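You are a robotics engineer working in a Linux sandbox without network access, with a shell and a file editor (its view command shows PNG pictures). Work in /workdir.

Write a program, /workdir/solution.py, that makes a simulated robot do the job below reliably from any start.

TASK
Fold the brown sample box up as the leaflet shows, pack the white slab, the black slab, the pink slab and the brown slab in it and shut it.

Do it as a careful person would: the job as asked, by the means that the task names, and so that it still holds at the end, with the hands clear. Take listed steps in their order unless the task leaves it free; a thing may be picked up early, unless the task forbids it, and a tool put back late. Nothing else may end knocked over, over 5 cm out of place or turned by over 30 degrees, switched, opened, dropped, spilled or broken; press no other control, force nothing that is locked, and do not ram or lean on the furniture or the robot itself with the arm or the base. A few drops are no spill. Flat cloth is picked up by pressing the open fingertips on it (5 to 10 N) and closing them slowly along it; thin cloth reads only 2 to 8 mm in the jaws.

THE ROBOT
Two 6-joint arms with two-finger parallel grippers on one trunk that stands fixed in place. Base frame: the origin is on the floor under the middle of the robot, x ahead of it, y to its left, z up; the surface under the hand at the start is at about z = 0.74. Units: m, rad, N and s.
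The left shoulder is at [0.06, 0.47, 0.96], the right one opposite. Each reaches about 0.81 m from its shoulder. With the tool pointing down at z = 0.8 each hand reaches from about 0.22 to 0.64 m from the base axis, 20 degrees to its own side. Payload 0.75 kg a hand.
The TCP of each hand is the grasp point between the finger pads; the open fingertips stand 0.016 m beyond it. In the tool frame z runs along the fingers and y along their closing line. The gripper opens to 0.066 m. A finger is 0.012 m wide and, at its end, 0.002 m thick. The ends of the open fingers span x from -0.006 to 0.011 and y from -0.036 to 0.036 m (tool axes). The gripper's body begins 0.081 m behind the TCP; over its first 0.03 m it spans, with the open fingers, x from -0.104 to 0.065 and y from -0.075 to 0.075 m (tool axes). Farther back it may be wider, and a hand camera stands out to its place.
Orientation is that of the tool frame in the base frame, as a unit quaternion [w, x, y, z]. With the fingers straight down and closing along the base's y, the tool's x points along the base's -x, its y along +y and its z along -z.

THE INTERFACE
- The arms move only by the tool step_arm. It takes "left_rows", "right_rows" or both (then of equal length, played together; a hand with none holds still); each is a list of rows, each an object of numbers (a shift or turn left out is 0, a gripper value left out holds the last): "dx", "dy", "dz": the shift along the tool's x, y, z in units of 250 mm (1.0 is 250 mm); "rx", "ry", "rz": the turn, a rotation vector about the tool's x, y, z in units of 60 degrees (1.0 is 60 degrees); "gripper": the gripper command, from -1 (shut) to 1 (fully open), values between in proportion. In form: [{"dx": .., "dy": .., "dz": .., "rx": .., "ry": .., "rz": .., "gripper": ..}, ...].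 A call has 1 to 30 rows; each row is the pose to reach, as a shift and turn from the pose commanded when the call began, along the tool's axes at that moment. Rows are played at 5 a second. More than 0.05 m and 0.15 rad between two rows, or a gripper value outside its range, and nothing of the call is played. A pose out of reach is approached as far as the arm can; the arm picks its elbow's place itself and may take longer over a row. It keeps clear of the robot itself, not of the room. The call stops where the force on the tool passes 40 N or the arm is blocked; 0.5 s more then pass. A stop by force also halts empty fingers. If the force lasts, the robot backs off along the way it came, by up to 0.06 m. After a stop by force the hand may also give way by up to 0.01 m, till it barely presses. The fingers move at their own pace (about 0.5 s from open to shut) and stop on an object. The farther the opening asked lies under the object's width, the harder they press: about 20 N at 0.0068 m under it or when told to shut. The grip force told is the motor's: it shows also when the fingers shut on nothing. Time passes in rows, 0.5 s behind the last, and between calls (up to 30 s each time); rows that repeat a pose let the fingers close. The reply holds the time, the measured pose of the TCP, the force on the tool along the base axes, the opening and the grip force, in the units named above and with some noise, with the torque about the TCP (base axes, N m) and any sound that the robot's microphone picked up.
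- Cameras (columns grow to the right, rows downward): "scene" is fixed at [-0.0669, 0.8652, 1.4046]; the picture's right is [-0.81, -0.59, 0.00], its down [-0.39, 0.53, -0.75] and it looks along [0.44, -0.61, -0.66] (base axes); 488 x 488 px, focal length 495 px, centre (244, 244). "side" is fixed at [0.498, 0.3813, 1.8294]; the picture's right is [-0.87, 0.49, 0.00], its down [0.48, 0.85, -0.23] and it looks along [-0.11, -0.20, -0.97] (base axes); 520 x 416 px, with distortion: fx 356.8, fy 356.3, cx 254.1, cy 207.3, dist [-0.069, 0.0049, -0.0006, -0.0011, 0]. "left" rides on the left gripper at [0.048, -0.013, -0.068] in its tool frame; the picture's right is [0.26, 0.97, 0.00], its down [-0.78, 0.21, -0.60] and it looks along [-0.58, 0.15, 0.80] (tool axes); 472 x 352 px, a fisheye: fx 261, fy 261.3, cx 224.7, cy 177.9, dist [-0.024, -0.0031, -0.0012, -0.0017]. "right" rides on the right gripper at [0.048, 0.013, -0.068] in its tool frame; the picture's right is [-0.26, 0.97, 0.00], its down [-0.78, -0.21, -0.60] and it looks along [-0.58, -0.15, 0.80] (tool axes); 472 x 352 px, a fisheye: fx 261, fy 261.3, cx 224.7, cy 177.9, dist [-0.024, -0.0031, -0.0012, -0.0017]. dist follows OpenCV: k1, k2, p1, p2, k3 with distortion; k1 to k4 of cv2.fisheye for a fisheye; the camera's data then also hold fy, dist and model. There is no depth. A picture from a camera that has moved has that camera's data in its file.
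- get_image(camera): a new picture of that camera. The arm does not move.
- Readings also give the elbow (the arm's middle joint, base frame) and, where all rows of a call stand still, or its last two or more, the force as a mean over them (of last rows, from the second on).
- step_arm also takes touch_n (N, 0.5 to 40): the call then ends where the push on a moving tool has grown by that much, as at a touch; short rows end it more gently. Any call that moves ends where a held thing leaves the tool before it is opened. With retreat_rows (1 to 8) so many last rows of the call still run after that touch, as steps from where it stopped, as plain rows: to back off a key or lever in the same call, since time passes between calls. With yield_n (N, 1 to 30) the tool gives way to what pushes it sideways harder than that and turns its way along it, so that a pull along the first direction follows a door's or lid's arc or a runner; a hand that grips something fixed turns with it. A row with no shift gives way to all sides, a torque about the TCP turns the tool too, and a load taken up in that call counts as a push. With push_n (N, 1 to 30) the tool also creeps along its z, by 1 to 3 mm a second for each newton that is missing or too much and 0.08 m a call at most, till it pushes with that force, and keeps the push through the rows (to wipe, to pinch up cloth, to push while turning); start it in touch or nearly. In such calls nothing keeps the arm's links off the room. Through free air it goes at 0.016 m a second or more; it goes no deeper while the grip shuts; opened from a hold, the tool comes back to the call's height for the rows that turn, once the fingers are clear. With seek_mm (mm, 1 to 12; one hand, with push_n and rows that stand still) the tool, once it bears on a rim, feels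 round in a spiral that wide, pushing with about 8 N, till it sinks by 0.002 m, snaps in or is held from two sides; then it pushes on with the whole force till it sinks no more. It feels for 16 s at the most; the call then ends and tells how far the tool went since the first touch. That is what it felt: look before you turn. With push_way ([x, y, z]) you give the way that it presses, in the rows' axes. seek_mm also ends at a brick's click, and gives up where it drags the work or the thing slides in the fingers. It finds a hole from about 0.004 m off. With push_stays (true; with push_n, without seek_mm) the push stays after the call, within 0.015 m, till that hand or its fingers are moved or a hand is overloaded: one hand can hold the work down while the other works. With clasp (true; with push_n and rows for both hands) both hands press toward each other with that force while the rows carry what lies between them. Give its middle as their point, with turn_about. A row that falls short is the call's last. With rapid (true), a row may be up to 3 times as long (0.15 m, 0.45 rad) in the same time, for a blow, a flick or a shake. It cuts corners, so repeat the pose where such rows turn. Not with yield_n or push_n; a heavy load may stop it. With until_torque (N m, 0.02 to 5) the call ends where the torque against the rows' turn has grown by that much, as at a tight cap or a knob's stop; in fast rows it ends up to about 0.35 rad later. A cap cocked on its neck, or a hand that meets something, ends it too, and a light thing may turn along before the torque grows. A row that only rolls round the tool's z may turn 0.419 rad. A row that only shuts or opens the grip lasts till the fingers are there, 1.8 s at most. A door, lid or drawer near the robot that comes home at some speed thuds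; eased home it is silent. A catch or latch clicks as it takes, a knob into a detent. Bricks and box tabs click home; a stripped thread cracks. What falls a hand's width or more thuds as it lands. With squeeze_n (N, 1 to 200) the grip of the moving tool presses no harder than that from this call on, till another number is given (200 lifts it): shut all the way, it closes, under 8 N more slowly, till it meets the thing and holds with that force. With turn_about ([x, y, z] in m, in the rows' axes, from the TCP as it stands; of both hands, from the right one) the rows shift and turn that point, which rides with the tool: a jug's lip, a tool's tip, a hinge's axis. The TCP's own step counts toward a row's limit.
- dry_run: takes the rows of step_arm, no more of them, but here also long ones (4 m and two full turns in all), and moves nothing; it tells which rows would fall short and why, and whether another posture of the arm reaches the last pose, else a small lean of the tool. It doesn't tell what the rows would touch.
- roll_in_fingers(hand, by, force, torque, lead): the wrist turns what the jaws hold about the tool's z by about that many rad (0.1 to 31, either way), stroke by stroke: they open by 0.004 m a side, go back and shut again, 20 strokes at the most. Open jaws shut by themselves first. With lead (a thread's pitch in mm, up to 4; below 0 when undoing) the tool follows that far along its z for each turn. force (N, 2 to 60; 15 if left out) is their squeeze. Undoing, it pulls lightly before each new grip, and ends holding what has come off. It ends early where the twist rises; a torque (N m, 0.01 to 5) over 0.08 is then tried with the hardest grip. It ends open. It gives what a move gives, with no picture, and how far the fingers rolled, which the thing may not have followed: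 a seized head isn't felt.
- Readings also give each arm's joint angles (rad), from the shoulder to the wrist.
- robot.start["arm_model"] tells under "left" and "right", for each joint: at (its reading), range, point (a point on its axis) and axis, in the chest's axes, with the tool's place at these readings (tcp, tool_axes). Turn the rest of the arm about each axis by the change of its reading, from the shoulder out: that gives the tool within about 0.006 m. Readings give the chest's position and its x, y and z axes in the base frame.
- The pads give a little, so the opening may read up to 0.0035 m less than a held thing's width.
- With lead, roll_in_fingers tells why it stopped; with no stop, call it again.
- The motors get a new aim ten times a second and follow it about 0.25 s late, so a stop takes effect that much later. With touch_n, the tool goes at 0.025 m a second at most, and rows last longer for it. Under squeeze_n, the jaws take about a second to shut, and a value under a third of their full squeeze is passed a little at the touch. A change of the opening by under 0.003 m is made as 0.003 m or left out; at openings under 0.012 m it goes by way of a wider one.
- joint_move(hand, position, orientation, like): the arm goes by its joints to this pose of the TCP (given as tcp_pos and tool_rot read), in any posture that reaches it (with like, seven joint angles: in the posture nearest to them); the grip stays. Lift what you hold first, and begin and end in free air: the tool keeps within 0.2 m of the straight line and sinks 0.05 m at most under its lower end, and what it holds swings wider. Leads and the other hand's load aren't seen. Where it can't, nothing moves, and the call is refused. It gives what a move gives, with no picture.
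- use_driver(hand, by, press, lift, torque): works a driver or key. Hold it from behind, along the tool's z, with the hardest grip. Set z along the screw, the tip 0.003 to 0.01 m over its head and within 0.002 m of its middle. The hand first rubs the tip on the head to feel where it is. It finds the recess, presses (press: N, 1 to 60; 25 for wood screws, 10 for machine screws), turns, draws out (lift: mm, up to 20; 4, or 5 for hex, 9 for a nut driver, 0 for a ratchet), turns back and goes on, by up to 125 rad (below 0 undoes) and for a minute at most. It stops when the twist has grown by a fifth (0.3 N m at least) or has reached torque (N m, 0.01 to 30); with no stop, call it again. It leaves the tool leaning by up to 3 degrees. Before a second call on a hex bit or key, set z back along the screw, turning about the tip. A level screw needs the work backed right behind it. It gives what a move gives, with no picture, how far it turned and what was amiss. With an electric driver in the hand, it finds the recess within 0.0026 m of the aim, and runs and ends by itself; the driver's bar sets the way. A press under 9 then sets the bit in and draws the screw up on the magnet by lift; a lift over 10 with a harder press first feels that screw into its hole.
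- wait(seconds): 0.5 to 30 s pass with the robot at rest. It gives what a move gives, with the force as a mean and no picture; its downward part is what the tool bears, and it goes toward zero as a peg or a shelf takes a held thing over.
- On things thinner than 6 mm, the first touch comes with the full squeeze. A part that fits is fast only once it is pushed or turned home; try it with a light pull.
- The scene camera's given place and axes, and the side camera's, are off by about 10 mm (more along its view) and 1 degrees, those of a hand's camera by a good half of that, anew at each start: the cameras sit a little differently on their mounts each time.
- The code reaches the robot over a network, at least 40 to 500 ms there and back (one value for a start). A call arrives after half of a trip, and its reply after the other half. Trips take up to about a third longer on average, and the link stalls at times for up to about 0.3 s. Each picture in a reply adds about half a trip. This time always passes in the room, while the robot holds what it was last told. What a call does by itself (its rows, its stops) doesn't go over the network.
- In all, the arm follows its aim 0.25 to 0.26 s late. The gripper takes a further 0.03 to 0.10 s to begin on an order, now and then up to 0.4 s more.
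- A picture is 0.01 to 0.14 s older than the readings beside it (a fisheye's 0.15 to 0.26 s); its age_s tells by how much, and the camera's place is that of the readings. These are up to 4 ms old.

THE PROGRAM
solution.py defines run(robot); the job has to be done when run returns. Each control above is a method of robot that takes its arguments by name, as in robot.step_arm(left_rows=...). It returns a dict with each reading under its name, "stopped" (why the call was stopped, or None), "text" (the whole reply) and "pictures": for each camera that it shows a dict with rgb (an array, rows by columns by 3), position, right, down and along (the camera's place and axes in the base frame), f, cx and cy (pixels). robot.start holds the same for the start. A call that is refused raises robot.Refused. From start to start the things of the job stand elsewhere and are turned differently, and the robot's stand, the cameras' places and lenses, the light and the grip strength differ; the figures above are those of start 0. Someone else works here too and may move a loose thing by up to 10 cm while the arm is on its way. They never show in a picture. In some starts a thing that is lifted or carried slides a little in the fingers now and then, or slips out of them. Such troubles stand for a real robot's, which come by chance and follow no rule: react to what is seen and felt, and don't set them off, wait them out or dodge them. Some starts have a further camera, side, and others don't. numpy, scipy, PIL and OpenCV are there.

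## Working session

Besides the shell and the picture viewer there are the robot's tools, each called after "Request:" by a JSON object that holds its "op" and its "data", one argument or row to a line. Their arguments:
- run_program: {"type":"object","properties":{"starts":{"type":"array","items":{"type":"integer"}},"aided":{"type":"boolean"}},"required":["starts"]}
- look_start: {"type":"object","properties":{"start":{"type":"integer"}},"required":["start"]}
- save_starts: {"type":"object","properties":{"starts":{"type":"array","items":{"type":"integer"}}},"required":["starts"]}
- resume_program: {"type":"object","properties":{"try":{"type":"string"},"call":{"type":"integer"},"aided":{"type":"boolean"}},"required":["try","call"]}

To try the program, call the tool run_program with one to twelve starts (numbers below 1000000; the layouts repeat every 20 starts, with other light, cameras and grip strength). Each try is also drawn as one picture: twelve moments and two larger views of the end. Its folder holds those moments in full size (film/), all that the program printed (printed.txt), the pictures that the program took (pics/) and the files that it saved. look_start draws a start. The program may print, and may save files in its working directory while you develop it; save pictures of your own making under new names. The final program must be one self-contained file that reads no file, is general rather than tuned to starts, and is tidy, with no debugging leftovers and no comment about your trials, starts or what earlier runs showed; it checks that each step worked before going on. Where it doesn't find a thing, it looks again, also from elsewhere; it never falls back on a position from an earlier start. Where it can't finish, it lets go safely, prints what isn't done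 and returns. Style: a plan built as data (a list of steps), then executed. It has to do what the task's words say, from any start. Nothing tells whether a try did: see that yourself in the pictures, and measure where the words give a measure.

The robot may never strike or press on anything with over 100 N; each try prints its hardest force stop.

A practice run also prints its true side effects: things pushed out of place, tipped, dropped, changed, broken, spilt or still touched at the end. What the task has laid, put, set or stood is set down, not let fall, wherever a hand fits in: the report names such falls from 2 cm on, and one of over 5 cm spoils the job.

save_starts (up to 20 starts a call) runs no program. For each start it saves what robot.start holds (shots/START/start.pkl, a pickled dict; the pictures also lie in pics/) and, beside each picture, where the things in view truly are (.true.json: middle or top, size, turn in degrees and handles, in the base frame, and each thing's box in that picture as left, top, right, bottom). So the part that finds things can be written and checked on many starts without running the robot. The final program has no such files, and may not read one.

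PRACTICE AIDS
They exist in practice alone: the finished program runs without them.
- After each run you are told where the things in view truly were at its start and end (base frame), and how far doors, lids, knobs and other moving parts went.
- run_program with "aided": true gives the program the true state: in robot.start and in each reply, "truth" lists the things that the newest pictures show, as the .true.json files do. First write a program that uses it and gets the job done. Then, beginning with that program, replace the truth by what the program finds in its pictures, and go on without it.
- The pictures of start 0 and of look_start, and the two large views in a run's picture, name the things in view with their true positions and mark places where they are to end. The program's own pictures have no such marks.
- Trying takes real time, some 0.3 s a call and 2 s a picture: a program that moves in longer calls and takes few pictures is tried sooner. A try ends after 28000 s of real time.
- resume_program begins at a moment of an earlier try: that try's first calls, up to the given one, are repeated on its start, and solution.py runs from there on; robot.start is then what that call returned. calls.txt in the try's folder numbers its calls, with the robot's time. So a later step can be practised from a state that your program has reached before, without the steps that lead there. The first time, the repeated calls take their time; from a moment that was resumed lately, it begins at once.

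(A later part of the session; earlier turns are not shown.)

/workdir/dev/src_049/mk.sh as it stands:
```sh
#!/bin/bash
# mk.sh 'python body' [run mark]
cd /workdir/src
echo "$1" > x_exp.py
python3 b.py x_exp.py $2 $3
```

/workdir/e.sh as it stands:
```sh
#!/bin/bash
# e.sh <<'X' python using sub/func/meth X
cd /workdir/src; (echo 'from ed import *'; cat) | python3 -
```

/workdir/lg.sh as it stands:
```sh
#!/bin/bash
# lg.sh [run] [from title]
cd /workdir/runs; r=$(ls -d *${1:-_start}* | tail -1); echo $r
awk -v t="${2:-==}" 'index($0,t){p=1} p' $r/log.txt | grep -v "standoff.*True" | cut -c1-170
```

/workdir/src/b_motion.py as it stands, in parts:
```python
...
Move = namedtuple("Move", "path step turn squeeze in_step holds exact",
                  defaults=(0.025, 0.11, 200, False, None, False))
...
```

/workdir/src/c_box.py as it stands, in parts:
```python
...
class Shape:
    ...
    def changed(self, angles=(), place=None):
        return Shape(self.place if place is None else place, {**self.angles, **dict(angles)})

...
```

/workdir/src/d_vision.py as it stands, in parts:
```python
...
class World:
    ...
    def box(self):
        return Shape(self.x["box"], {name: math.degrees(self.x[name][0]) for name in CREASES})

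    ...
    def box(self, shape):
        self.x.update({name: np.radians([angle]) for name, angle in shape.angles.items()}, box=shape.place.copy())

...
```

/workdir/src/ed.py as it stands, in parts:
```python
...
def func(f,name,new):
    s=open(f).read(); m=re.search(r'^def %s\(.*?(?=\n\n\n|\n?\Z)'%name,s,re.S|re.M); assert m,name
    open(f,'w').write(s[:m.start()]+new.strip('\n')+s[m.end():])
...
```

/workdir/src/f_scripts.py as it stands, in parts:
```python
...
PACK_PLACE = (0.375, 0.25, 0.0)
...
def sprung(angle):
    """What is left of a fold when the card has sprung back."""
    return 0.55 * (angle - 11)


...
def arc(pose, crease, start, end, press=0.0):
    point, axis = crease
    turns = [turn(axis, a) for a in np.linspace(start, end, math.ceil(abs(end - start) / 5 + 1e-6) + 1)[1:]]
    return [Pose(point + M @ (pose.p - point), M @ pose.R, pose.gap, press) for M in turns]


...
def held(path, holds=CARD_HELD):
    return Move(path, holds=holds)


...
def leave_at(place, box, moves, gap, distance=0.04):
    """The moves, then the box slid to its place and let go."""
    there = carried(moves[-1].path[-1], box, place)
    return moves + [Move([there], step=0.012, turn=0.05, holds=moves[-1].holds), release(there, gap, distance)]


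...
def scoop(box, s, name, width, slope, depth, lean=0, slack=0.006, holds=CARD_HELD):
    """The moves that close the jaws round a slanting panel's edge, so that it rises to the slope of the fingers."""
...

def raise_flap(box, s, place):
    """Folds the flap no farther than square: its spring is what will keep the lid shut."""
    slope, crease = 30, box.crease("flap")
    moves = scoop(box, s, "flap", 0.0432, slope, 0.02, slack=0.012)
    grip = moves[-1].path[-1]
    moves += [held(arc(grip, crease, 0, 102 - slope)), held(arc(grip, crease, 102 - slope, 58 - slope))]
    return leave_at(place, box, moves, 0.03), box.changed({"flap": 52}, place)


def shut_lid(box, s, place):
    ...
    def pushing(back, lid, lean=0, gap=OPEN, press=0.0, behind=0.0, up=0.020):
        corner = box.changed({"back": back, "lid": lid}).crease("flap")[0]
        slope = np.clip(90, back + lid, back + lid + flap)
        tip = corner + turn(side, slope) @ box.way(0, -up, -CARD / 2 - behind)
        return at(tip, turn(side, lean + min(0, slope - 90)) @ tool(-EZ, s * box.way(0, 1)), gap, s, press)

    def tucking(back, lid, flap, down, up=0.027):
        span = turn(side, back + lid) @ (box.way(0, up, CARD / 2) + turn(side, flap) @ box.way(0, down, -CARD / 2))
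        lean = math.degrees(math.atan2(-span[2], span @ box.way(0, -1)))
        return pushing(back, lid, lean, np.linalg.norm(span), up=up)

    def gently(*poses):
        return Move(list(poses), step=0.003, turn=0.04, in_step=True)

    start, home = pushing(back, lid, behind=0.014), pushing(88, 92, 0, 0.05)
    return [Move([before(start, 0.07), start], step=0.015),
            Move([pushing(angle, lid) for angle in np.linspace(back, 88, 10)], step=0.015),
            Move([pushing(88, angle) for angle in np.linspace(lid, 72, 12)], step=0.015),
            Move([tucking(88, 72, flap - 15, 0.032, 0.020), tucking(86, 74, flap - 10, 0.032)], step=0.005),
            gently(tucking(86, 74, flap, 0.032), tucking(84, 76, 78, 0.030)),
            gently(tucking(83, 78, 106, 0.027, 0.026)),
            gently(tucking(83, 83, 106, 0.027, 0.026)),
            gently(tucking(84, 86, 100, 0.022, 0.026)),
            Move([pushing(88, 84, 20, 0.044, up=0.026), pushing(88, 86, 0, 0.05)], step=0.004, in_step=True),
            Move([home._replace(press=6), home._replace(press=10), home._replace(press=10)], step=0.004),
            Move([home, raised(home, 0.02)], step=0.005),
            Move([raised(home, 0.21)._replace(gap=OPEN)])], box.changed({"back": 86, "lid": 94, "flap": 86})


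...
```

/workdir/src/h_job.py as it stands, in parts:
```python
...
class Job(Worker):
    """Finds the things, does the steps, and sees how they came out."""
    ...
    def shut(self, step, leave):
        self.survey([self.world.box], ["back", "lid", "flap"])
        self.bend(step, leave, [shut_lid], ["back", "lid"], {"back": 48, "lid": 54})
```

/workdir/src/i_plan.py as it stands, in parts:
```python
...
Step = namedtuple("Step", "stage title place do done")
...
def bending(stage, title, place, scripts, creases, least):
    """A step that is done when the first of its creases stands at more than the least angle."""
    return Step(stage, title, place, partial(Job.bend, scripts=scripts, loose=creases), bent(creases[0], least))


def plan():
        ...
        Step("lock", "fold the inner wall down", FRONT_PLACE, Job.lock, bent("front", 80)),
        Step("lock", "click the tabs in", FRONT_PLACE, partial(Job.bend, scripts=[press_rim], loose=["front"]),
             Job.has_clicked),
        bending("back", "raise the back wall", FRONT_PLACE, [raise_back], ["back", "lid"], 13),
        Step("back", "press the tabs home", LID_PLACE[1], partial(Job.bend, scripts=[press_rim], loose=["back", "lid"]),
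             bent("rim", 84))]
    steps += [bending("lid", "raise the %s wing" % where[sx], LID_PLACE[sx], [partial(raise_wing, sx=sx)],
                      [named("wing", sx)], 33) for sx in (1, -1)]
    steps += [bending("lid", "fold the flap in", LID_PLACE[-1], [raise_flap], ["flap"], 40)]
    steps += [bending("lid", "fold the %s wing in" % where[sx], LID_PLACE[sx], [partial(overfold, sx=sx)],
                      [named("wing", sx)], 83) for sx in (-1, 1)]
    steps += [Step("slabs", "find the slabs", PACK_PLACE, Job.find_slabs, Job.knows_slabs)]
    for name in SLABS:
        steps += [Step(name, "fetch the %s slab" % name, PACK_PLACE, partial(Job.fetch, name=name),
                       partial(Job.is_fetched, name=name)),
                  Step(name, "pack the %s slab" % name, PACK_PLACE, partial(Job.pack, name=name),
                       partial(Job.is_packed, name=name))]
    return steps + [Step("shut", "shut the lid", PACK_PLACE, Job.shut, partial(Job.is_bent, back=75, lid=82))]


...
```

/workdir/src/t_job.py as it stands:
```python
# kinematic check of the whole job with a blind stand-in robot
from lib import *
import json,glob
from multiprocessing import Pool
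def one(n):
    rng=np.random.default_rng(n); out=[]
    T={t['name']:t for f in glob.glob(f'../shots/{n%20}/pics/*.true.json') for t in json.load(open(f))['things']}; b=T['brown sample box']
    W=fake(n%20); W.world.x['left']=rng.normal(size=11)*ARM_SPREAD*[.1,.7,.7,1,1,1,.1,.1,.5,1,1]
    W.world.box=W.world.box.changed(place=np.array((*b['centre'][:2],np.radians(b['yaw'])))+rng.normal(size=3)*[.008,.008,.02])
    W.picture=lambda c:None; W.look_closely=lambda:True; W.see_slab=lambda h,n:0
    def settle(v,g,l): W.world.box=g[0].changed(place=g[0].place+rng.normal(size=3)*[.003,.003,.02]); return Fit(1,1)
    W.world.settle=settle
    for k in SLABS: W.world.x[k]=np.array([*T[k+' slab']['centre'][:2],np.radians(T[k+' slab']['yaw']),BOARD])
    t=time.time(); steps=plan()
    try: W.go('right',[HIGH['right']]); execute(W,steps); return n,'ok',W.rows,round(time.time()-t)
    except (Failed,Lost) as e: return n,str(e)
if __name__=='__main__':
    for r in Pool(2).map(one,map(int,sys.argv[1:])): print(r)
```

```bash
cd /workdir; ./e.sh <<'E'
func('f_scripts.py','raise_flap','''def raise_flap(box, s, place):
    """Folds the flap only so far that it can be tucked in: its spring is what will keep the lid shut."""
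    slope, most, crease = max(30, box.angles["flap"]), 120, box.crease("flap")
    moves = scoop(box, s, "flap", 0.0432, slope, 0.02, slack=0.012)
    grip = moves[-1].path[-1]
    moves += [held(arc(grip, crease, 0, most - slope)), held(arc(grip, crease, most - slope, sprung(most) + 6 - slope))]
    return leave_at(place, box, moves, 0.03), box.changed({"flap": sprung(most)}, place)
''')
sub('i_plan.py',"""[raise_flap], ["flap"], 40)]""","""[raise_flap], ["flap"], 50)]""")
sub('i_plan.py',"""    return steps + [Step("shut",""","""    return steps + [bending("shut", "fold the flap in again", PACK_PLACE, [raise_flap], ["flap"], 50),
                    Step("shut",""")
sub('f_scripts.py',"""            Move([tucking(88, 72, flap - 15, 0.032, 0.020), tucking(86, 74, flap - 10, 0.032)], step=0.005),
            gently(tucking(86, 74, flap, 0.032), tucking(84, 76, 78, 0.030)),
            gently(tucking(83, 78, 106, 0.027, 0.026)),
            gently(tucking(83, 83, 106, 0.027, 0.026)),
            gently(tucking(84, 86, 100, 0.022, 0.026)),
            Move([pushing(88, 84, 20, 0.044, up=0.026), pushing(88, 86, 0, 0.05)], step=0.004, in_step=True),
""","""            Move([tucking(88, 72, flap - 15, 0.034, 0.020), tucking(86, 74, flap - 10, 0.036)], step=0.005),
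            gently(tucking(86, 74, flap, 0.036), tucking(84, 76, 82, 0.034)),
            gently(tucking(83, 78, 108, 0.029, 0.022)),
            gently(tucking(83, 83, 108, 0.029, 0.022)),
            gently(tucking(84, 86, 102, 0.022, 0.022)),
            Move([pushing(88, 84, 20, 0.042), pushing(88, 86, 0, 0.05)], step=0.004, in_step=True),
""")
sub('f_scripts.py',"def tucking(back, lid, flap, down, up=0.027):","def tucking(back, lid, flap, down, up=0.024):")
E
cd src; ./mk.sh "FROM='shut'; TRIES=1" 064_start7 783
```

```text
064_start7 call 783
```

Request:
{"op": "resume_program", "data": {
  "try": "064_start7",
  "call": 783,
  "aided": true
}}

```text
start 7: the program ran to its end; ended at 1517 s after 54 calls; force stops 0; side effects: none; picture: runs/069_start7/film.png
truly, at the start (base frame, m): brown sample box middle [0.316, 0.169, 0.741], turned 10.0 degrees; white slab middle [0.497, -0.215, 0.759], turned 113.0 degrees; brown sample box inside top [0.315, 0.171, 0.743], turned 10.0 degrees; black slab middle [0.465, -0.132, 0.759], turned 108.0 degrees; pink slab middle [0.399, -0.253, 0.759], turned 110.0 degrees; brown slab middle [0.367, -0.17, 0.759], turned 115.0 degrees; brown sample box right side middle [0.431, 0.19, 0.741], turned to 0.0 degrees (shut 90.0, open 0.0); brown sample box right front ear middle [0.453, 0.069, 0.741], turned to -0.0 degrees (shut 90.0, open 0.0); brown sample box front wall middle [0.338, 0.049, 0.741], turned to -0.0 degrees (shut 90.0, open 0.0); brown sample box wall top middle [0.343, 0.02, 0.741], turned to -0.0 degrees (shut 90.0, open 0.0); brown sample box right back ear middle [0.409, 0.31, 0.741], turned to 0.0 degrees (shut 90.0, open 0.0); brown sample box back wall middle [0.294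, 0.289, 0.741], turned to -0.0 degrees (shut 90.0, open 0.0); brown sample box inner wall middle [0.348, -0.008, 0.741], turned to 0.0 degrees (shut 90.0, open 0.0); brown sample box left side middle [0.201, 0.148, 0.741], turned to 0.0 degrees (shut 90.0, open 0.0); brown sample box left front ear middle [0.223, 0.027, 0.741], turned to -0.0 degrees (shut 90.0, open 0.0); brown sample box left back ear middle [0.179, 0.268, 0.741], turned to 0.0 degrees (shut 90.0, open 0.0)
truly, at the end (base frame, m): brown sample box middle [0.373, 0.251, 0.741], turned 0.0 degrees; white slab middle [0.408, 0.295, 0.753], turned 0.0 degrees; brown sample box inside top [0.373, 0.252, 0.743], turned 0.0 degrees; brown sample box right lid wing middle [0.459, 0.255, 0.769], turned to 92.1 degrees (shut 90.0, open 0.0); brown sample box lid middle [0.373, 0.258, 0.789], turned to 94.4 degrees (shut 90.0, open 0.0); brown sample box right side middle [0.464, 0.251, 0.767], turned to 89.6 degrees (shut 90.0, open 0.0); brown sample box right back ear middle [0.436, 0.344, 0.767], turned to 89.6 degrees (shut 90.0, open 0.0); brown sample box back wall middle [0.373, 0.348, 0.767], turned to 87.6 degrees (shut 90.0, open 0.0); brown sample box wall top middle [0.372, 0.157, 0.793], turned to 89.2 degrees (shut 90.0, open 0.0); sample job board middle [0.432, -0.192, 0.744], turned 111.0 degrees; brown sample box inner wall middle [0.372, 0.161, 0.767], turned to 90.0 degrees (shut 90.0, open 0.0); brown sample box lid flap middle [0.372, 0.166, 0.765], turned to 85.3 degrees (shut 90.0, open 0.0); brown sample box front wall middle [0.372, 0.154, 0.767], turned to 89.4 degrees (shut 90.0, open 0.0); brown sample box left lid wing middle [0.286, 0.255, 0.769], turned to 90.4 degrees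 (shut 90.0, open 0.0); brown sample box left side middle [0.281, 0.251, 0.767], turned to 89.6 degrees (shut 90.0, open 0.0); box leaflet middle [0.739, 0.15, 0.873], turned -102.0 degrees
truly, parts that move: brown sample box right side turns from 90 (shut) to 0 (open) degrees: 0 at the start, 0 to 89.6 on the way, 89.6 at the end; brown sample box right front ear turns from 90 (shut) to 0 (open) degrees: -0 at the start, -0 to 89.6 on the way, 89.6 at the end; brown sample box front wall turns from 90 (shut) to 0 (open) degrees: -0 at the start, -0 to 89.4 on the way, 89.4 at the end; brown sample box wall top turns from 90 (shut) to 0 (open) degrees: -0 at the start, -0 to 90 on the way, 89.2 at the end; brown sample box right back ear turns from 90 (shut) to 0 (open) degrees: 0 at the start, 0 to 89.6 on the way, 89.6 at the end; brown sample box back wall turns from 90 (shut) to 0 (open) degrees: -0 at the start, -0 to 87.6 on the way, 87.6 at the end; brown sample box inner wall turns from 90 (shut) to 0 (open) degrees: 0 at the start, 0 to 90 on the way, 90 at the end; brown sample box left side turns from 90 (shut) to 0 (open) degrees: 0 at the start, 0 to 89.6 on the way, 89.6 at the end
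DONE 837 calls 139 s
```

```bash
cd /workdir; ./lg.sh
```

```text
069_start7
== fold the flap in again (mark 783, 0 s)
  . e[0 1 1] F[3 2 5] g26.9 | box 373,246 y0 
  . e[-1  0 -1] F[2 3 3] g1.9/32 | box 373,244 y0 
  . e[0 0 0] F[-10   4   4] g1.9/32 | box 373,244 y0 FL=119 
  . e[ 0  1 -1] F[-12  -2  -1] g1.9/33 | box 373,244 y0 FL=67 
  . e[ 0 -3 -2] F[-14  -5  -1] g1.9/33 | box 373,246 y0 
  . e[-1  0 -2] F[-1  0 -8] g29.8 | box 373,246 y0 FL=60 
  survey#2 q0.92 FL61 d[0 0 0]  | box 373,246 y0 
== shut the lid (mark 802, 44 s)
  survey#3 q0.89 B23 L1 FL62 d[1 1 0]  | box 373,246 y0 
  . e[1 0 1] F[3 1 5] g65.7 | box 373,246 y0 a-6(+24) b-20(-50) tip 312,141 
  . e[-1  2 -1] F[-11   6  -5] g65.9 | box 373,246 y0 BE-=89 BE+=89 B=78 L=13 a19(-1) b47(-50) tip 67,254 
  . e[0 1 1] F[-10  11   1] g65.9 | box 373,246 y0 B=90 L=69 a24(+0) b38(+19) tip -108,90 
  . e[-1 -1  0] F[-10  11   0] g55.4 | box 373,246 y0 a28(+0) b33(+2) tip -108,88 
  . e[-1 -1  1] F[-10  14   1] g45.8 | box 373,246 y0 B=85 L=74 FL=85 a25(-0) b34(+0) tip -89,76 
  . e[-1 -2  1] F[-12  15   2] g34.7 | box 372,247 y0 FL=108 a23(+1) b29(+0) tip -73,68 
  . e[-1 -2  1] F[-12  16   4] g33.2 | box 373,251 y0 L=80 FL=104 a20(+0) b28(+1) tip -77,52 
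  . e[-1 -3  2] F[ 12 -21   0] g31.1 | box 373,251 y0 L=83 FL=94 a19(-1) b23(+1) tip -85,43 
  . e[1 0 1] F[ 11 -11  -2] g50.0 | box 373,251 y0 L=87 FL=91 a16(-1) b6(+32) tip -86,31 
  . e[-2  3 -6] F[ 2 -2 12] g49.8 | box 373,251 y0 L=94 FL=85 a19(-1) b0(+29) tip -86,2 
  . e[ 0  1 -1] F[-2  2 -8] g50.0 | box 373,251 y0 a18(+25) b-25(+33) tip -86,2 
  . e[-1  0 -2] F[-1  2 -8] g63.8 | box 373,251 y0 a30(+213) b-213(+50) tip -86,2 
  survey#5 q0.93 B85 L97 d[-1  0  0] BE+-8 BE--9 | box 373,251 y0 
end | box 373,251 y0 
```

View /workdir/runs/069_start7/film.png

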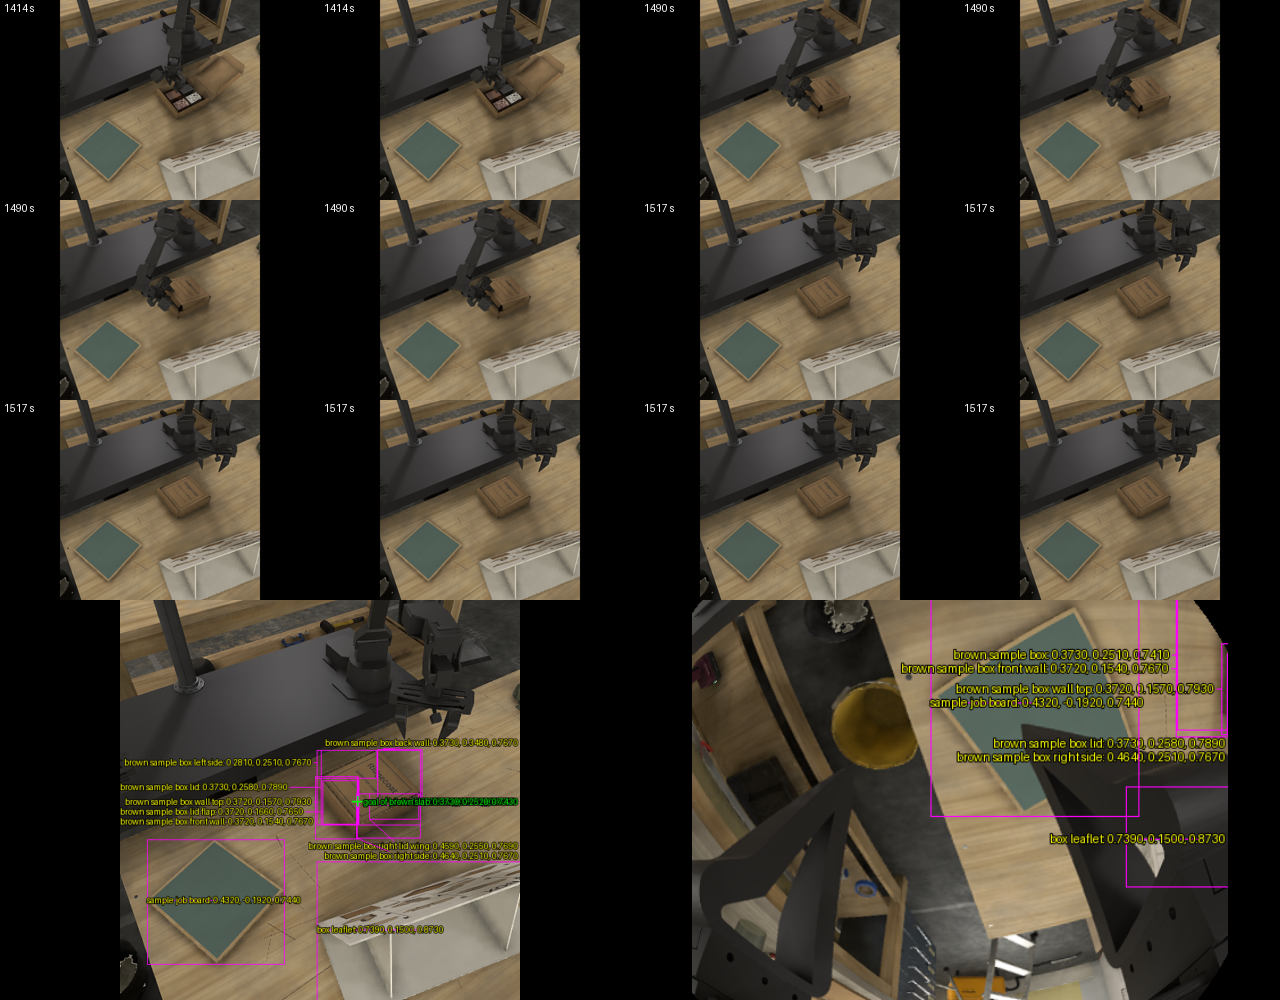

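```bash
cd /workdir
./e.sh <<'E'
sub('i_plan.py',"Job.shut, partial(Job.is_bent, back=75, lid=82))]","Job.shut, Job.is_shut)]")
sub('h_job.py',"""{"back": 48, "lid": 54})""","""{"back": 48, "lid": 52, "flap": 22})

    def is_shut(self):
        back, lid = (self.world.box.angles[name] for name in ("back", "lid"))
        return back > 75 and 177 < back + lid < 190""")
sub('h_job.py',"""[shut_lid], ["back", "lid"],""","""[shut_lid], ["back", "lid", "flap"],""")
E
cd src; ./mk.sh "TRIES=4"; python3 t_job.py 0 4 11 2 | tail
```

```text
(0, 'ok', 2675, 6)
(4, 'ok', 2697, 6)
(11, 'ok', 2661, 6)
(2, 'ok', 2430, 6)
```

Request:
{"op": "run_program", "data": {
  "starts": [0,4,11,2,13,18],
  "aided": true
}}

```text
start 0: the program ran to its end; ended at 896 s after 514 calls; force stops 2, the hardest at 40 N; side effects: none; picture: runs/070_start0/film.png
truly, at the start (base frame, m): brown sample box middle [0.43, 0.306, 0.741], turned 2.0 degrees; white slab middle [0.488, -0.065, 0.759], turned -152.0 degrees; brown sample box inside top [0.43, 0.307, 0.743], turned 2.0 degrees; black slab middle [0.407, -0.104, 0.759], turned -157.0 degrees; pink slab middle [0.534, -0.159, 0.759], turned -155.0 degrees; brown slab middle [0.453, -0.198, 0.759], turned -150.0 degrees; brown sample box left front ear middle [0.317, 0.18, 0.741], turned to -0.0 degrees (shut 90.0, open 0.0); sample job board middle [0.47, -0.131, 0.744], turned -154.0 degrees; brown sample box wall top middle [0.435, 0.155, 0.741], turned to -0.0 degrees (shut 90.0, open 0.0); brown sample box front wall middle [0.434, 0.184, 0.741], turned to -0.0 degrees (shut 90.0, open 0.0); brown sample box inner wall middle [0.435, 0.126, 0.741], turned to 0.0 degrees (shut 90.0, open 0.0); brown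 sample box left side middle [0.313, 0.302, 0.741], turned to 0.0 degrees (shut 90.0, open 0.0); brown sample box right front ear middle [0.551, 0.187, 0.741], turned to -0.0 degrees (shut 90.0, open 0.0); brown sample box left back ear middle [0.309, 0.424, 0.741], turned to 0.0 degrees (shut 90.0, open 0.0); brown sample box right side middle [0.547, 0.31, 0.741], turned to 0.0 degrees (shut 90.0, open 0.0); brown sample box back wall middle [0.426, 0.428, 0.741], turned to -0.0 degrees (shut 90.0, open 0.0)
truly, at the end (base frame, m): brown sample box middle [0.368, 0.378, 0.742], turned -3.0 degrees; white slab middle [0.488, -0.065, 0.759], turned -152.0 degrees; brown sample box inside top [0.368, 0.38, 0.743], turned -3.0 degrees; black slab middle [0.407, -0.104, 0.759], turned -157.0 degrees; pink slab middle [0.534, -0.159, 0.759], turned -155.0 degrees; brown slab middle [0.453, -0.198, 0.759], turned -150.0 degrees; brown sample box inner wall middle [0.363, 0.273, 0.802], turned to 46.7 degrees (shut 90.0, open 0.0); brown sample box right front ear middle [0.43, 0.277, 0.771], turned to 81.1 degrees (shut 90.0, open 0.0); brown sample box wall top middle [0.362, 0.251, 0.785], turned to 49.4 degrees (shut 90.0, open 0.0); brown sample box front wall middle [0.362, 0.266, 0.762], turned to 52.0 degrees (shut 90.0, open 0.0); brown sample box right side middle [0.464, 0.373, 0.767], turned to 80.4 degrees (shut 90.0, open 0.0); brown sample box left front ear middle [0.294, 0.284, 0.773], turned to 81.5 degrees (shut 90.0, open 0.0); brown sample box left side middle [0.271, 0.383, 0.766], turned to 75.9 degrees (shut 90.0, open 0.0); brown sample box right back ear middle [0.441, 0.472, 0.771], turned to 80.8 degrees (shut 90.0, open 0.0); brown sample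 box left back ear middle [0.303, 0.477, 0.773], turned to 85.4 degrees (shut 90.0, open 0.0); box leaflet middle [0.717, 0.309, 0.873], turned -97.0 degrees
truly, parts that move: brown sample box left front ear turns from 90 (shut) to 0 (open) degrees: -0 at the start, -1.4 to 158.6 on the way, 81.5 at the end; brown sample box wall top turns from 90 (shut) to 0 (open) degrees: -0 at the start, -0 to 97.4 on the way, 49.4 at the end; brown sample box front wall turns from 90 (shut) to 0 (open) degrees: -0 at the start, -0 to 96.2 on the way, 52 at the end; brown sample box inner wall turns from 90 (shut) to 0 (open) degrees: 0 at the start, 0 to 89 on the way, 46.7 at the end; brown sample box left side turns from 90 (shut) to 0 (open) degrees: 0 at the start, 0 to 92 on the way, 75.9 at the end; brown sample box right front ear turns from 90 (shut) to 0 (open) degrees: -0 at the start, -2.6 to 157.9 on the way, 81.1 at the end; brown sample box left back ear turns from 90 (shut) to 0 (open) degrees: 0 at the start, -1.8 to 159.3 on the way, 85.4 at the end; brown sample box right side turns from 90 (shut) to 0 (open) degrees: 0 at the start, 0 to 124.2 on the way, 80.4 at the end
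Trouble at 'fold the inner wall down': @482 at 40 N (the readings are from after the stop); the commanded pose is now the measured one
Trouble at 'fold the inner wall down': @513 at 40 N (the readings are from after the stop); the commanded pose is now the measured one
STOPPED could not fold the inner wall down
514 calls 1126 s

start 4: the program ran to its end; ended at 1462 s after 852 calls; force stops 0; side effects: none; picture: runs/070_start4/film.png
truly, at the start (base frame, m): brown sample box middle [0.288, 0.194, 0.741], turned -6.0 degrees; white slab middle [0.42, -0.112, 0.759], turned 173.0 degrees; brown sample box inside top [0.288, 0.196, 0.743], turned -6.0 degrees; black slab middle [0.331, -0.098, 0.759], turned 168.0 degrees; pink slab middle [0.404, -0.216, 0.759], turned 170.0 degrees; brown slab middle [0.315, -0.202, 0.759], turned 175.0 degrees; sample job board middle [0.368, -0.157, 0.744], turned 171.0 degrees; brown sample box front wall middle [0.276, 0.073, 0.741], turned to -0.0 degrees (shut 90.0, open 0.0); brown sample box right front ear middle [0.393, 0.061, 0.741], turned to -0.0 degrees (shut 90.0, open 0.0); brown sample box right side middle [0.405, 0.183, 0.741], turned to 0.0 degrees (shut 90.0, open 0.0); brown sample box wall top middle [0.273, 0.044, 0.741], turned to -0.0 degrees (shut 90.0, open 0.0); brown sample box inner wall middle [0.27, 0.016, 0.741], turned to 0.0 degrees (shut 90.0, open 0.0); brown sample box left front ear middle [0.16, 0.084, 0.741], turned to -0.0 degrees (shut 90.0, open 0.0); brown sample box left side middle [0.172, 0.206, 0.741], turned to -0.0 degrees (shut 90.0, open 0.0); brown sample box back wall middle [0.3, 0.316, 0.741], turned to -0.0 degrees (shut 90.0, open 0.0);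 brown sample box right back ear middle [0.417, 0.304, 0.741], turned to 0.0 degrees (shut 90.0, open 0.0)
truly, at the end (base frame, m): brown sample box middle [0.369, 0.241, 0.741], turned 0.0 degrees; white slab middle [0.405, 0.284, 0.753], turned 0.0 degrees; brown sample box inside top [0.369, 0.242, 0.743], turned 0.0 degrees; black slab middle [0.334, 0.287, 0.753], turned 0.0 degrees; pink slab middle [0.404, 0.207, 0.753], turned 0.0 degrees; brown slab middle [0.333, 0.207, 0.753], turned 0.0 degrees; brown sample box right lid wing middle [0.455, 0.244, 0.769], turned to 92.1 degrees (shut 90.0, open 0.0); brown sample box lid middle [0.369, 0.248, 0.789], turned to 94.4 degrees (shut 90.0, open 0.0); brown sample box right side middle [0.46, 0.24, 0.767], turned to 89.6 degrees (shut 90.0, open 0.0); sample job board middle [0.368, -0.157, 0.744], turned 171.0 degrees; brown sample box back wall middle [0.369, 0.338, 0.767], turned to 87.7 degrees (shut 90.0, open 0.0); brown sample box wall top middle [0.368, 0.147, 0.793], turned to 89.7 degrees (shut 90.0, open 0.0); brown sample box right front ear middle [0.431, 0.147, 0.767], turned to 89.6 degrees (shut 90.0, open 0.0); brown sample box left back ear middle [0.306, 0.335, 0.767], turned to 89.6 degrees (shut 90.0, open 0.0); brown sample box lid flap middle [0.368, 0.156, 0.765], turned to 85.4 degrees (shut 90.0, open 0.0); brown sample box inner wall middle [0.368, 0.151, 0.767], turned to 89.5 degrees (shut 90.0, open 0.0)
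truly, parts that move: brown sample box front wall turns from 90 (shut) to 0 (open) degrees: -0 at the start, -0 to 96.5 on the way, 89.4 at the end; brown sample box right front ear turns from 90 (shut) to 0 (open) degrees: -0 at the start, -2.5 to 160.5 on the way, 89.6 at the end; brown sample box right side turns from 90 (shut) to 0 (open) degrees: 0 at the start, 0 to 124.7 on the way, 89.6 at the end; brown sample box wall top turns from 90 (shut) to 0 (open) degrees: -0 at the start, -0 to 97.6 on the way, 89.7 at the end; brown sample box inner wall turns from 90 (shut) to 0 (open) degrees: 0 at the start, 0 to 105 on the way, 89.5 at the end; brown sample box left front ear turns from 90 (shut) to 0 (open) degrees: -0 at the start, -1.9 to 160.3 on the way, 89.6 at the end; brown sample box left side turns from 90 (shut) to 0 (open) degrees: -0 at the start, -0 to 91 on the way, 89.6 at the end; brown sample box back wall turns from 90 (shut) to 0 (open) degrees: -0 at the start, -2.6 to 87.7 on the way, 87.7 at the end
DONE 852 calls 1664 s

start 11: the program ran to its end; ended at 1899 s after 908 calls; force stops 2, the hardest at 55 N; side effects: none; picture: runs/070_start11/film.png
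truly, at the start (base frame, m): brown sample box middle [0.375, 0.269, 0.741], turned 1.0 degrees; white slab middle [0.456, -0.212, 0.759], turned 10.0 degrees; brown sample box inside top [0.375, 0.271, 0.743], turned 1.0 degrees; black slab middle [0.545, -0.199, 0.759], turned 5.0 degrees; pink slab middle [0.441, -0.108, 0.759], turned 7.0 degrees; brown slab middle [0.53, -0.095, 0.759], turned 12.0 degrees; sample job board middle [0.493, -0.154, 0.744], turned 8.0 degrees; brown sample box inner wall middle [0.379, 0.09, 0.741], turned to 0.0 degrees (shut 90.0, open 0.0); brown sample box front wall middle [0.378, 0.147, 0.741], turned to -0.0 degrees (shut 90.0, open 0.0); brown sample box left side middle [0.257, 0.266, 0.741], turned to 0.0 degrees (shut 90.0, open 0.0); brown sample box wall top middle [0.378, 0.118, 0.741], turned to -0.0 degrees (shut 90.0, open 0.0); brown sample box left front ear middle [0.261, 0.144, 0.741], turned to -0.0 degrees (shut 90.0, open 0.0); brown sample box right side middle [0.492, 0.272, 0.741], turned to 0.0 degrees (shut 90.0, open 0.0); brown sample box right front ear middle [0.495, 0.15, 0.741], turned to -0.0 degrees (shut 90.0, open 0.0); brown sample box back wall middle [0.371, 0.391, 0.741], turned to -0.0 degrees (shut 90.0, open 0.0); brown sample box left back ear middle [0.255, 0.388, 0.741], turned to 0.0 degrees (shut 90.0, open 0.0)
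truly, at the end (base frame, m): brown sample box middle [0.384, 0.241, 0.741], turned 1.0 degrees; white slab middle [0.42, 0.287, 0.753], turned 0.0 degrees; brown sample box inside top [0.384, 0.243, 0.743], turned 1.0 degrees; black slab middle [0.346, 0.288, 0.753], turned 0.0 degrees; pink slab middle [0.419, 0.206, 0.753], turned 1.0 degrees; brown slab middle [0.348, 0.206, 0.753], turned 0.0 degrees; brown sample box wall top middle [0.385, 0.148, 0.793], turned to 88.7 degrees (shut 90.0, open 0.0); brown sample box right front ear middle [0.447, 0.148, 0.767], turned to 89.6 degrees (shut 90.0, open 0.0); brown sample box inner wall middle [0.385, 0.151, 0.768], turned to 90.5 degrees (shut 90.0, open 0.0); brown sample box lid middle [0.384, 0.248, 0.789], turned to 93.8 degrees (shut 90.0, open 0.0); brown sample box front wall middle [0.385, 0.144, 0.767], turned to 89.4 degrees (shut 90.0, open 0.0); brown sample box right lid wing middle [0.47, 0.246, 0.769], turned to 92.1 degrees (shut 90.0, open 0.0); brown sample box lid flap middle [0.385, 0.156, 0.765], turned to 86.1 degrees (shut 90.0, open 0.0); brown sample box right side middle [0.475, 0.242, 0.767], turned to 89.6 degrees (shut 90.0, open 0.0); brown sample box left front ear middle [0.322, 0.147, 0.767], turned to 89.6 degrees (shut 90.0, open 0.0); brown sample box right back ear middle [0.446, 0.335, 0.767], turned to 89.5 degrees (shut 90.0, open 0.0)
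truly, parts that move: brown sample box inner wall turns from 90 (shut) to 0 (open) degrees: 0 at the start, 0 to 110.8 on the way, 90.5 at the end; brown sample box front wall turns from 90 (shut) to 0 (open) degrees: -0 at the start, -0 to 99.8 on the way, 89.4 at the end; brown sample box left side turns from 90 (shut) to 0 (open) degrees: 0 at the start, 0 to 90.1 on the way, 89.6 at the end; brown sample box wall top turns from 90 (shut) to 0 (open) degrees: -0 at the start, -0 to 96.4 on the way, 88.7 at the end; brown sample box left front ear turns from 90 (shut) to 0 (open) degrees: -0 at the start, -1.3 to 159.1 on the way, 89.6 at the end; brown sample box right side turns from 90 (shut) to 0 (open) degrees: 0 at the start, 0 to 123.9 on the way, 89.6 at the end; brown sample box right front ear turns from 90 (shut) to 0 (open) degrees: -0 at the start, -3.3 to 158 on the way, 89.6 at the end; brown sample box back wall turns from 90 (shut) to 0 (open) degrees: -0 at the start, -2.7 to 90.6 on the way, 88.3 at the end
Trouble at 'fetch the brown slab': @797 at 42 N (the readings are from after the stop); the commanded pose is now the measured one
Trouble at 'fold the flap in again': @907 at 55 N (the readings are from after the stop); the commanded pose is now the measured one
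DONE 908 calls 1953 s

start 2: the program ran to its end; ended at 1408 s after 832 calls; force stops 0; side effects: none; picture: runs/070_start2/film.png
truly, at the start (base frame, m): brown sample box middle [0.391, 0.263, 0.741], turned -1.0 degrees; white slab middle [0.495, -0.043, 0.759], turned -133.0 degrees; brown sample box inside top [0.391, 0.265, 0.743], turned -1.0 degrees; black slab middle [0.431, -0.106, 0.759], turned -138.0 degrees; pink slab middle [0.569, -0.117, 0.759], turned -136.0 degrees; brown slab middle [0.506, -0.18, 0.759], turned -131.0 degrees; brown sample box left front ear middle [0.272, 0.142, 0.741], turned to -0.0 degrees (shut 90.0, open 0.0); brown sample box front wall middle [0.389, 0.141, 0.741], turned to -0.0 degrees (shut 90.0, open 0.0); brown sample box wall top middle [0.389, 0.112, 0.741], turned to -0.0 degrees (shut 90.0, open 0.0); brown sample box inner wall middle [0.389, 0.084, 0.741], turned to 0.0 degrees (shut 90.0, open 0.0); brown sample box left side middle [0.274, 0.265, 0.741], turned to 0.0 degrees (shut 90.0, open 0.0); brown sample box right front ear middle [0.506, 0.139, 0.741], turned to -0.0 degrees (shut 90.0, open 0.0); sample job board middle [0.5, -0.111, 0.744], turned -135.0 degrees; brown sample box right side middle [0.508, 0.262, 0.741], turned to 0.0 degrees (shut 90.0, open 0.0); brown sample box left back ear middle [0.275, 0.387, 0.741], turned to 0.0 degrees (shut 90.0, open 0.0); brown sample box back wall middle [0.392, 0.386, 0.741], turned to -0.0 degrees (shut 90.0, open 0.0)
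truly, at the end (base frame, m): brown sample box middle [0.376, 0.248, 0.741], turned 0.0 degrees; white slab middle [0.411, 0.294, 0.753], turned 179.0 degrees; brown sample box inside top [0.376, 0.25, 0.743], turned 0.0 degrees; black slab middle [0.34, 0.293, 0.753], turned 180.0 degrees; pink slab middle [0.411, 0.21, 0.753], turned -1.0 degrees; brown slab middle [0.342, 0.213, 0.753], turned 180.0 degrees; brown sample box right back ear middle [0.439, 0.342, 0.767], turned to 89.6 degrees (shut 90.0, open 0.0); brown sample box right lid wing middle [0.463, 0.252, 0.769], turned to 91.0 degrees (shut 90.0, open 0.0); brown sample box lid middle [0.376, 0.255, 0.789], turned to 94.4 degrees (shut 90.0, open 0.0); brown sample box right side middle [0.468, 0.248, 0.767], turned to 89.6 degrees (shut 90.0, open 0.0); brown sample box back wall middle [0.376, 0.346, 0.767], turned to 87.6 degrees (shut 90.0, open 0.0); box leaflet middle [0.712, 0.29, 0.873], turned -102.0 degrees; brown sample box wall top middle [0.376, 0.155, 0.793], turned to 89.5 degrees (shut 90.0, open 0.0); brown sample box left back ear middle [0.313, 0.342, 0.767], turned to 89.6 degrees (shut 90.0, open 0.0); brown sample box right front ear middle [0.439, 0.155, 0.767], turned to 89.6 degrees (shut 90.0, open 0.0); brown sample box lid flap middle [0.376, 0.163, 0.765], turned to 85.3 degrees (shut 90.0, open 0.0)
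truly, parts that move: brown sample box left front ear turns from 90 (shut) to 0 (open) degrees: -0 at the start, -1.3 to 157.2 on the way, 89.6 at the end; brown sample box front wall turns from 90 (shut) to 0 (open) degrees: -0 at the start, -0 to 93.2 on the way, 89.4 at the end; brown sample box wall top turns from 90 (shut) to 0 (open) degrees: -0 at the start, -0 to 96.3 on the way, 89.5 at the end; brown sample box inner wall turns from 90 (shut) to 0 (open) degrees: 0 at the start, 0 to 106.9 on the way, 89.7 at the end; brown sample box left side turns from 90 (shut) to 0 (open) degrees: 0 at the start, 0 to 91.3 on the way, 89.6 at the end; brown sample box right front ear turns from 90 (shut) to 0 (open) degrees: -0 at the start, -2 to 159.1 on the way, 89.6 at the end; brown sample box right side turns from 90 (shut) to 0 (open) degrees: 0 at the start, 0 to 124.2 on the way, 89.6 at the end; brown sample box left back ear turns from 90 (shut) to 0 (open) degrees: 0 at the start, -1.3 to 160.3 on the way, 89.6 at the end
Trouble at 'lift the far side': @44 the left hand's jaws stand at 0.0 mm
Trouble at 'fold the near back ear in': @273 the box is not where it was
Trouble at 'pack the black slab': @683 the left hand has no room to work there
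DONE 832 calls 1581 s

start 13: the program ran to its end; ended at 1410 s after 718 calls; force stops 1, the hardest at 43 N; side effects: none; picture: runs/070_start13/film.png
truly, at the start (base frame, m): brown sample box middle [0.404, 0.228, 0.741], turned -4.0 degrees; white slab middle [0.453, -0.253, 0.759], turned 37.0 degrees; brown sample box inside top [0.404, 0.229, 0.743], turned -4.0 degrees; black slab middle [0.527, -0.202, 0.759], turned 32.0 degrees; pink slab middle [0.393, -0.166, 0.759], turned 34.0 degrees; brown slab middle [0.468, -0.115, 0.759], turned 39.0 degrees; brown sample box left front ear middle [0.278, 0.114, 0.741], turned to -0.0 degrees (shut 90.0, open 0.0); brown sample box front wall middle [0.395, 0.106, 0.741], turned to -0.0 degrees (shut 90.0, open 0.0); brown sample box wall top middle [0.393, 0.077, 0.741], turned to -0.0 degrees (shut 90.0, open 0.0); brown sample box inner wall middle [0.391, 0.048, 0.741], turned to 0.0 degrees (shut 90.0, open 0.0); brown sample box left side middle [0.287, 0.236, 0.741], turned to 0.0 degrees (shut 90.0, open 0.0); brown sample box right front ear middle [0.512, 0.097, 0.741], turned to -0.0 degrees (shut 90.0, open 0.0); brown sample box right side middle [0.521, 0.219, 0.741], turned to 0.0 degrees (shut 90.0, open 0.0); brown sample box left back ear middle [0.296, 0.358, 0.741], turned to 0.0 degrees (shut 90.0, open 0.0); brown sample box back wall middle [0.413, 0.349, 0.741], turned to -0.0 degrees (shut 90.0, open 0.0); sample job board middle [0.461, -0.184, 0.744], turned 35.0 degrees
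truly, at the end (base frame, m): brown sample box middle [0.38, 0.247, 0.741], turned 1.0 degrees; white slab middle [0.423, -0.186, 0.779], turned 29.0 degrees; brown sample box inside top [0.38, 0.249, 0.743], turned 1.0 degrees; black slab middle [0.527, -0.202, 0.759], turned 32.0 degrees; pink slab middle [0.393, -0.166, 0.759], turned 34.0 degrees; brown slab middle [0.467, -0.115, 0.759], turned 39.0 degrees; brown sample box left front ear middle [0.319, 0.153, 0.767], turned to 89.6 degrees (shut 90.0, open 0.0); brown sample box wall top middle [0.382, 0.153, 0.793], turned to 90.1 degrees (shut 90.0, open 0.0); brown sample box front wall middle [0.382, 0.15, 0.767], turned to 89.4 degrees (shut 90.0, open 0.0); brown sample box inner wall middle [0.382, 0.157, 0.767], turned to 89.1 degrees (shut 90.0, open 0.0); brown sample box left side middle [0.288, 0.245, 0.767], turned to 89.2 degrees (shut 90.0, open 0.0); brown sample box right front ear middle [0.444, 0.155, 0.767], turned to 89.6 degrees (shut 90.0, open 0.0); brown sample box right side middle [0.472, 0.249, 0.767], turned to 89.1 degrees (shut 90.0, open 0.0); brown sample box left back ear middle [0.315, 0.34, 0.767], turned to 87.5 degrees (shut 90.0, open 0.0); sample job board middle [0.46, -0.184, 0.744], turned 35.0 degrees; brown sample box back wall middle [0.378, 0.367, 0.752], turned to 24.2 degrees (shut 90.0, open 0.0)
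truly, parts that move: brown sample box left front ear turns from 90 (shut) to 0 (open) degrees: -0 at the start, -1.3 to 161.4 on the way, 89.6 at the end; brown sample box front wall turns from 90 (shut) to 0 (open) degrees: -0 at the start, -0 to 98.4 on the way, 89.4 at the end; brown sample box wall top turns from 90 (shut) to 0 (open) degrees: -0 at the start, -0 to 96.7 on the way, 90.1 at the end; brown sample box inner wall turns from 90 (shut) to 0 (open) degrees: 0 at the start, 0 to 107.6 on the way, 89.1 at the end; brown sample box left side turns from 90 (shut) to 0 (open) degrees: 0 at the start, 0 to 90.3 on the way, 89.2 at the end; brown sample box right front ear turns from 90 (shut) to 0 (open) degrees: -0 at the start, -3.1 to 161.2 on the way, 89.6 at the end; brown sample box right side turns from 90 (shut) to 0 (open) degrees: 0 at the start, 0 to 124.9 on the way, 89.1 at the end; brown sample box left back ear turns from 90 (shut) to 0 (open) degrees: 0 at the start, -1.7 to 161.5 on the way, 87.5 at the end
Trouble at 'lift the far side': @44 the left hand's jaws stand at 0.0 mm
Trouble at 'fetch the white slab': @671 w 6 (right hand): the held thing left the tool; the commanded pose is now the measured one
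STOPPED the white slab is not to be seen
718 calls 1583 s

start 18: the program ran to its end; ended at 1386 s after 809 calls; force stops 0; side effects: none; picture: runs/070_start18/film.png
truly, at the start (base frame, m): brown sample box middle [0.454, 0.138, 0.741], turned 37.0 degrees; white slab middle [0.503, -0.168, 0.759], turned -53.0 degrees; brown sample box inside top [0.453, 0.14, 0.743], turned 37.0 degrees; black slab middle [0.555, -0.241, 0.759], turned -58.0 degrees; pink slab middle [0.589, -0.107, 0.759], turned -56.0 degrees; brown slab middle [0.641, -0.181, 0.759], turned -51.0 degrees; brown sample box left back ear middle [0.287, 0.165, 0.741], turned to 0.0 degrees (shut 90.0, open 0.0); brown sample box left side middle [0.36, 0.067, 0.741], turned to 0.0 degrees (shut 90.0, open 0.0); brown sample box back wall middle [0.38, 0.236, 0.741], turned to -0.0 degrees (shut 90.0, open 0.0); brown sample box left lid wing middle [0.222, 0.267, 0.741], turned to 0.0 degrees (shut 90.0, open 0.0); brown sample box left front ear middle [0.434, -0.03, 0.741], turned to -0.0 degrees (shut 90.0, open 0.0); brown sample box lid middle [0.309, 0.329, 0.741], turned to -0.0 degrees (shut 90.0, open 0.0); brown sample box front wall middle [0.528, 0.041, 0.741], turned to -0.0 degrees (shut 90.0, open 0.0); brown sample box right back ear middle [0.474, 0.306, 0.741], turned to 0.0 degrees (shut 90.0, open 0.0); brown sample box right side middle [0.547, 0.209, 0.741], turned to -0.0 degrees (shut 90.0, open 0.0); sample job board middle [0.572, -0.174, 0.744], turned -55.0 degrees
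truly, at the end (base frame, m): brown sample box middle [0.371, 0.243, 0.741], turned 0.0 degrees; white slab middle [0.408, 0.29, 0.753], turned -180.0 degrees; brown sample box inside top [0.371, 0.245, 0.743], turned 0.0 degrees; black slab middle [0.289, 0.073, 0.75], turned 0.0 degrees; pink slab middle [0.589, -0.107, 0.759], turned -56.0 degrees; brown slab middle [0.641, -0.181, 0.759], turned -51.0 degrees; brown sample box wall top middle [0.371, 0.15, 0.793], turned to 89.3 degrees (shut 90.0, open 0.0); brown sample box right front ear middle [0.433, 0.149, 0.767], turned to 89.6 degrees (shut 90.0, open 0.0); brown sample box right side middle [0.463, 0.242, 0.767], turned to 89.1 degrees (shut 90.0, open 0.0); brown sample box inner wall middle [0.371, 0.153, 0.767], turned to 89.9 degrees (shut 90.0, open 0.0); brown sample box front wall middle [0.371, 0.146, 0.767], turned to 89.4 degrees (shut 90.0, open 0.0); brown sample box left front ear middle [0.308, 0.15, 0.767], turned to 89.6 degrees (shut 90.0, open 0.0); brown sample box right back ear middle [0.436, 0.34, 0.767], turned to 81.1 degrees (shut 90.0, open 0.0); brown sample box left side middle [0.279, 0.244, 0.767], turned to 89.2 degrees (shut 90.0, open 0.0); brown sample box left back ear middle [0.309, 0.339, 0.767], turned to 86.1 degrees (shut 90.0, open 0.0); brown sample box back wall middle [0.372, 0.364, 0.75], turned to 20.2 degrees (shut 90.0, open 0.0)
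truly, parts that move: brown sample box left back ear turns from 90 (shut) to 0 (open) degrees: 0 at the start, -4.7 to 161.4 on the way, 86.1 at the end; brown sample box left side turns from 90 (shut) to 0 (open) degrees: 0 at the start, -0.2 to 90.2 on the way, 89.2 at the end; brown sample box back wall turns from 90 (shut) to 0 (open) degrees: -0 at the start, -2.6 to 80.7 on the way, 20.2 at the end; brown sample box left lid wing turns from 90 (shut) to 0 (open) degrees: 0 at the start, 0 to 172 on the way, 89.9 at the end; brown sample box left front ear turns from 90 (shut) to 0 (open) degrees: -0 at the start, -1.5 to 158.6 on the way, 89.6 at the end; brown sample box lid turns from 90 (shut) to 0 (open) degrees: -0 at the start, -0.9 to 8.5 on the way, 2.8 at the end; brown sample box front wall turns from 90 (shut) to 0 (open) degrees: -0 at the start, -0 to 100 on the way, 89.4 at the end; brown sample box right back ear turns from 90 (shut) to 0 (open) degrees: 0 at the start, -2.4 to 157.6 on the way, 81.1 at the end
Trouble at 'lift the far side': @73 the left hand's jaws stand at 0.0 mm
Trouble at 'lift the far side': @96 the left hand's jaws stand at 0.0 mm
Trouble at 'pack the black slab': @749 the left hand has no room to work there
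Trouble at 'pack the black slab': @786 the left hand has no room to work there
Trouble at 'pack the black slab': @797 the left hand has no room to work there
Trouble at 'pack the black slab': @808 the left hand has no room to work there
STOPPED could not pack the black slab
809 calls 1565 s
```

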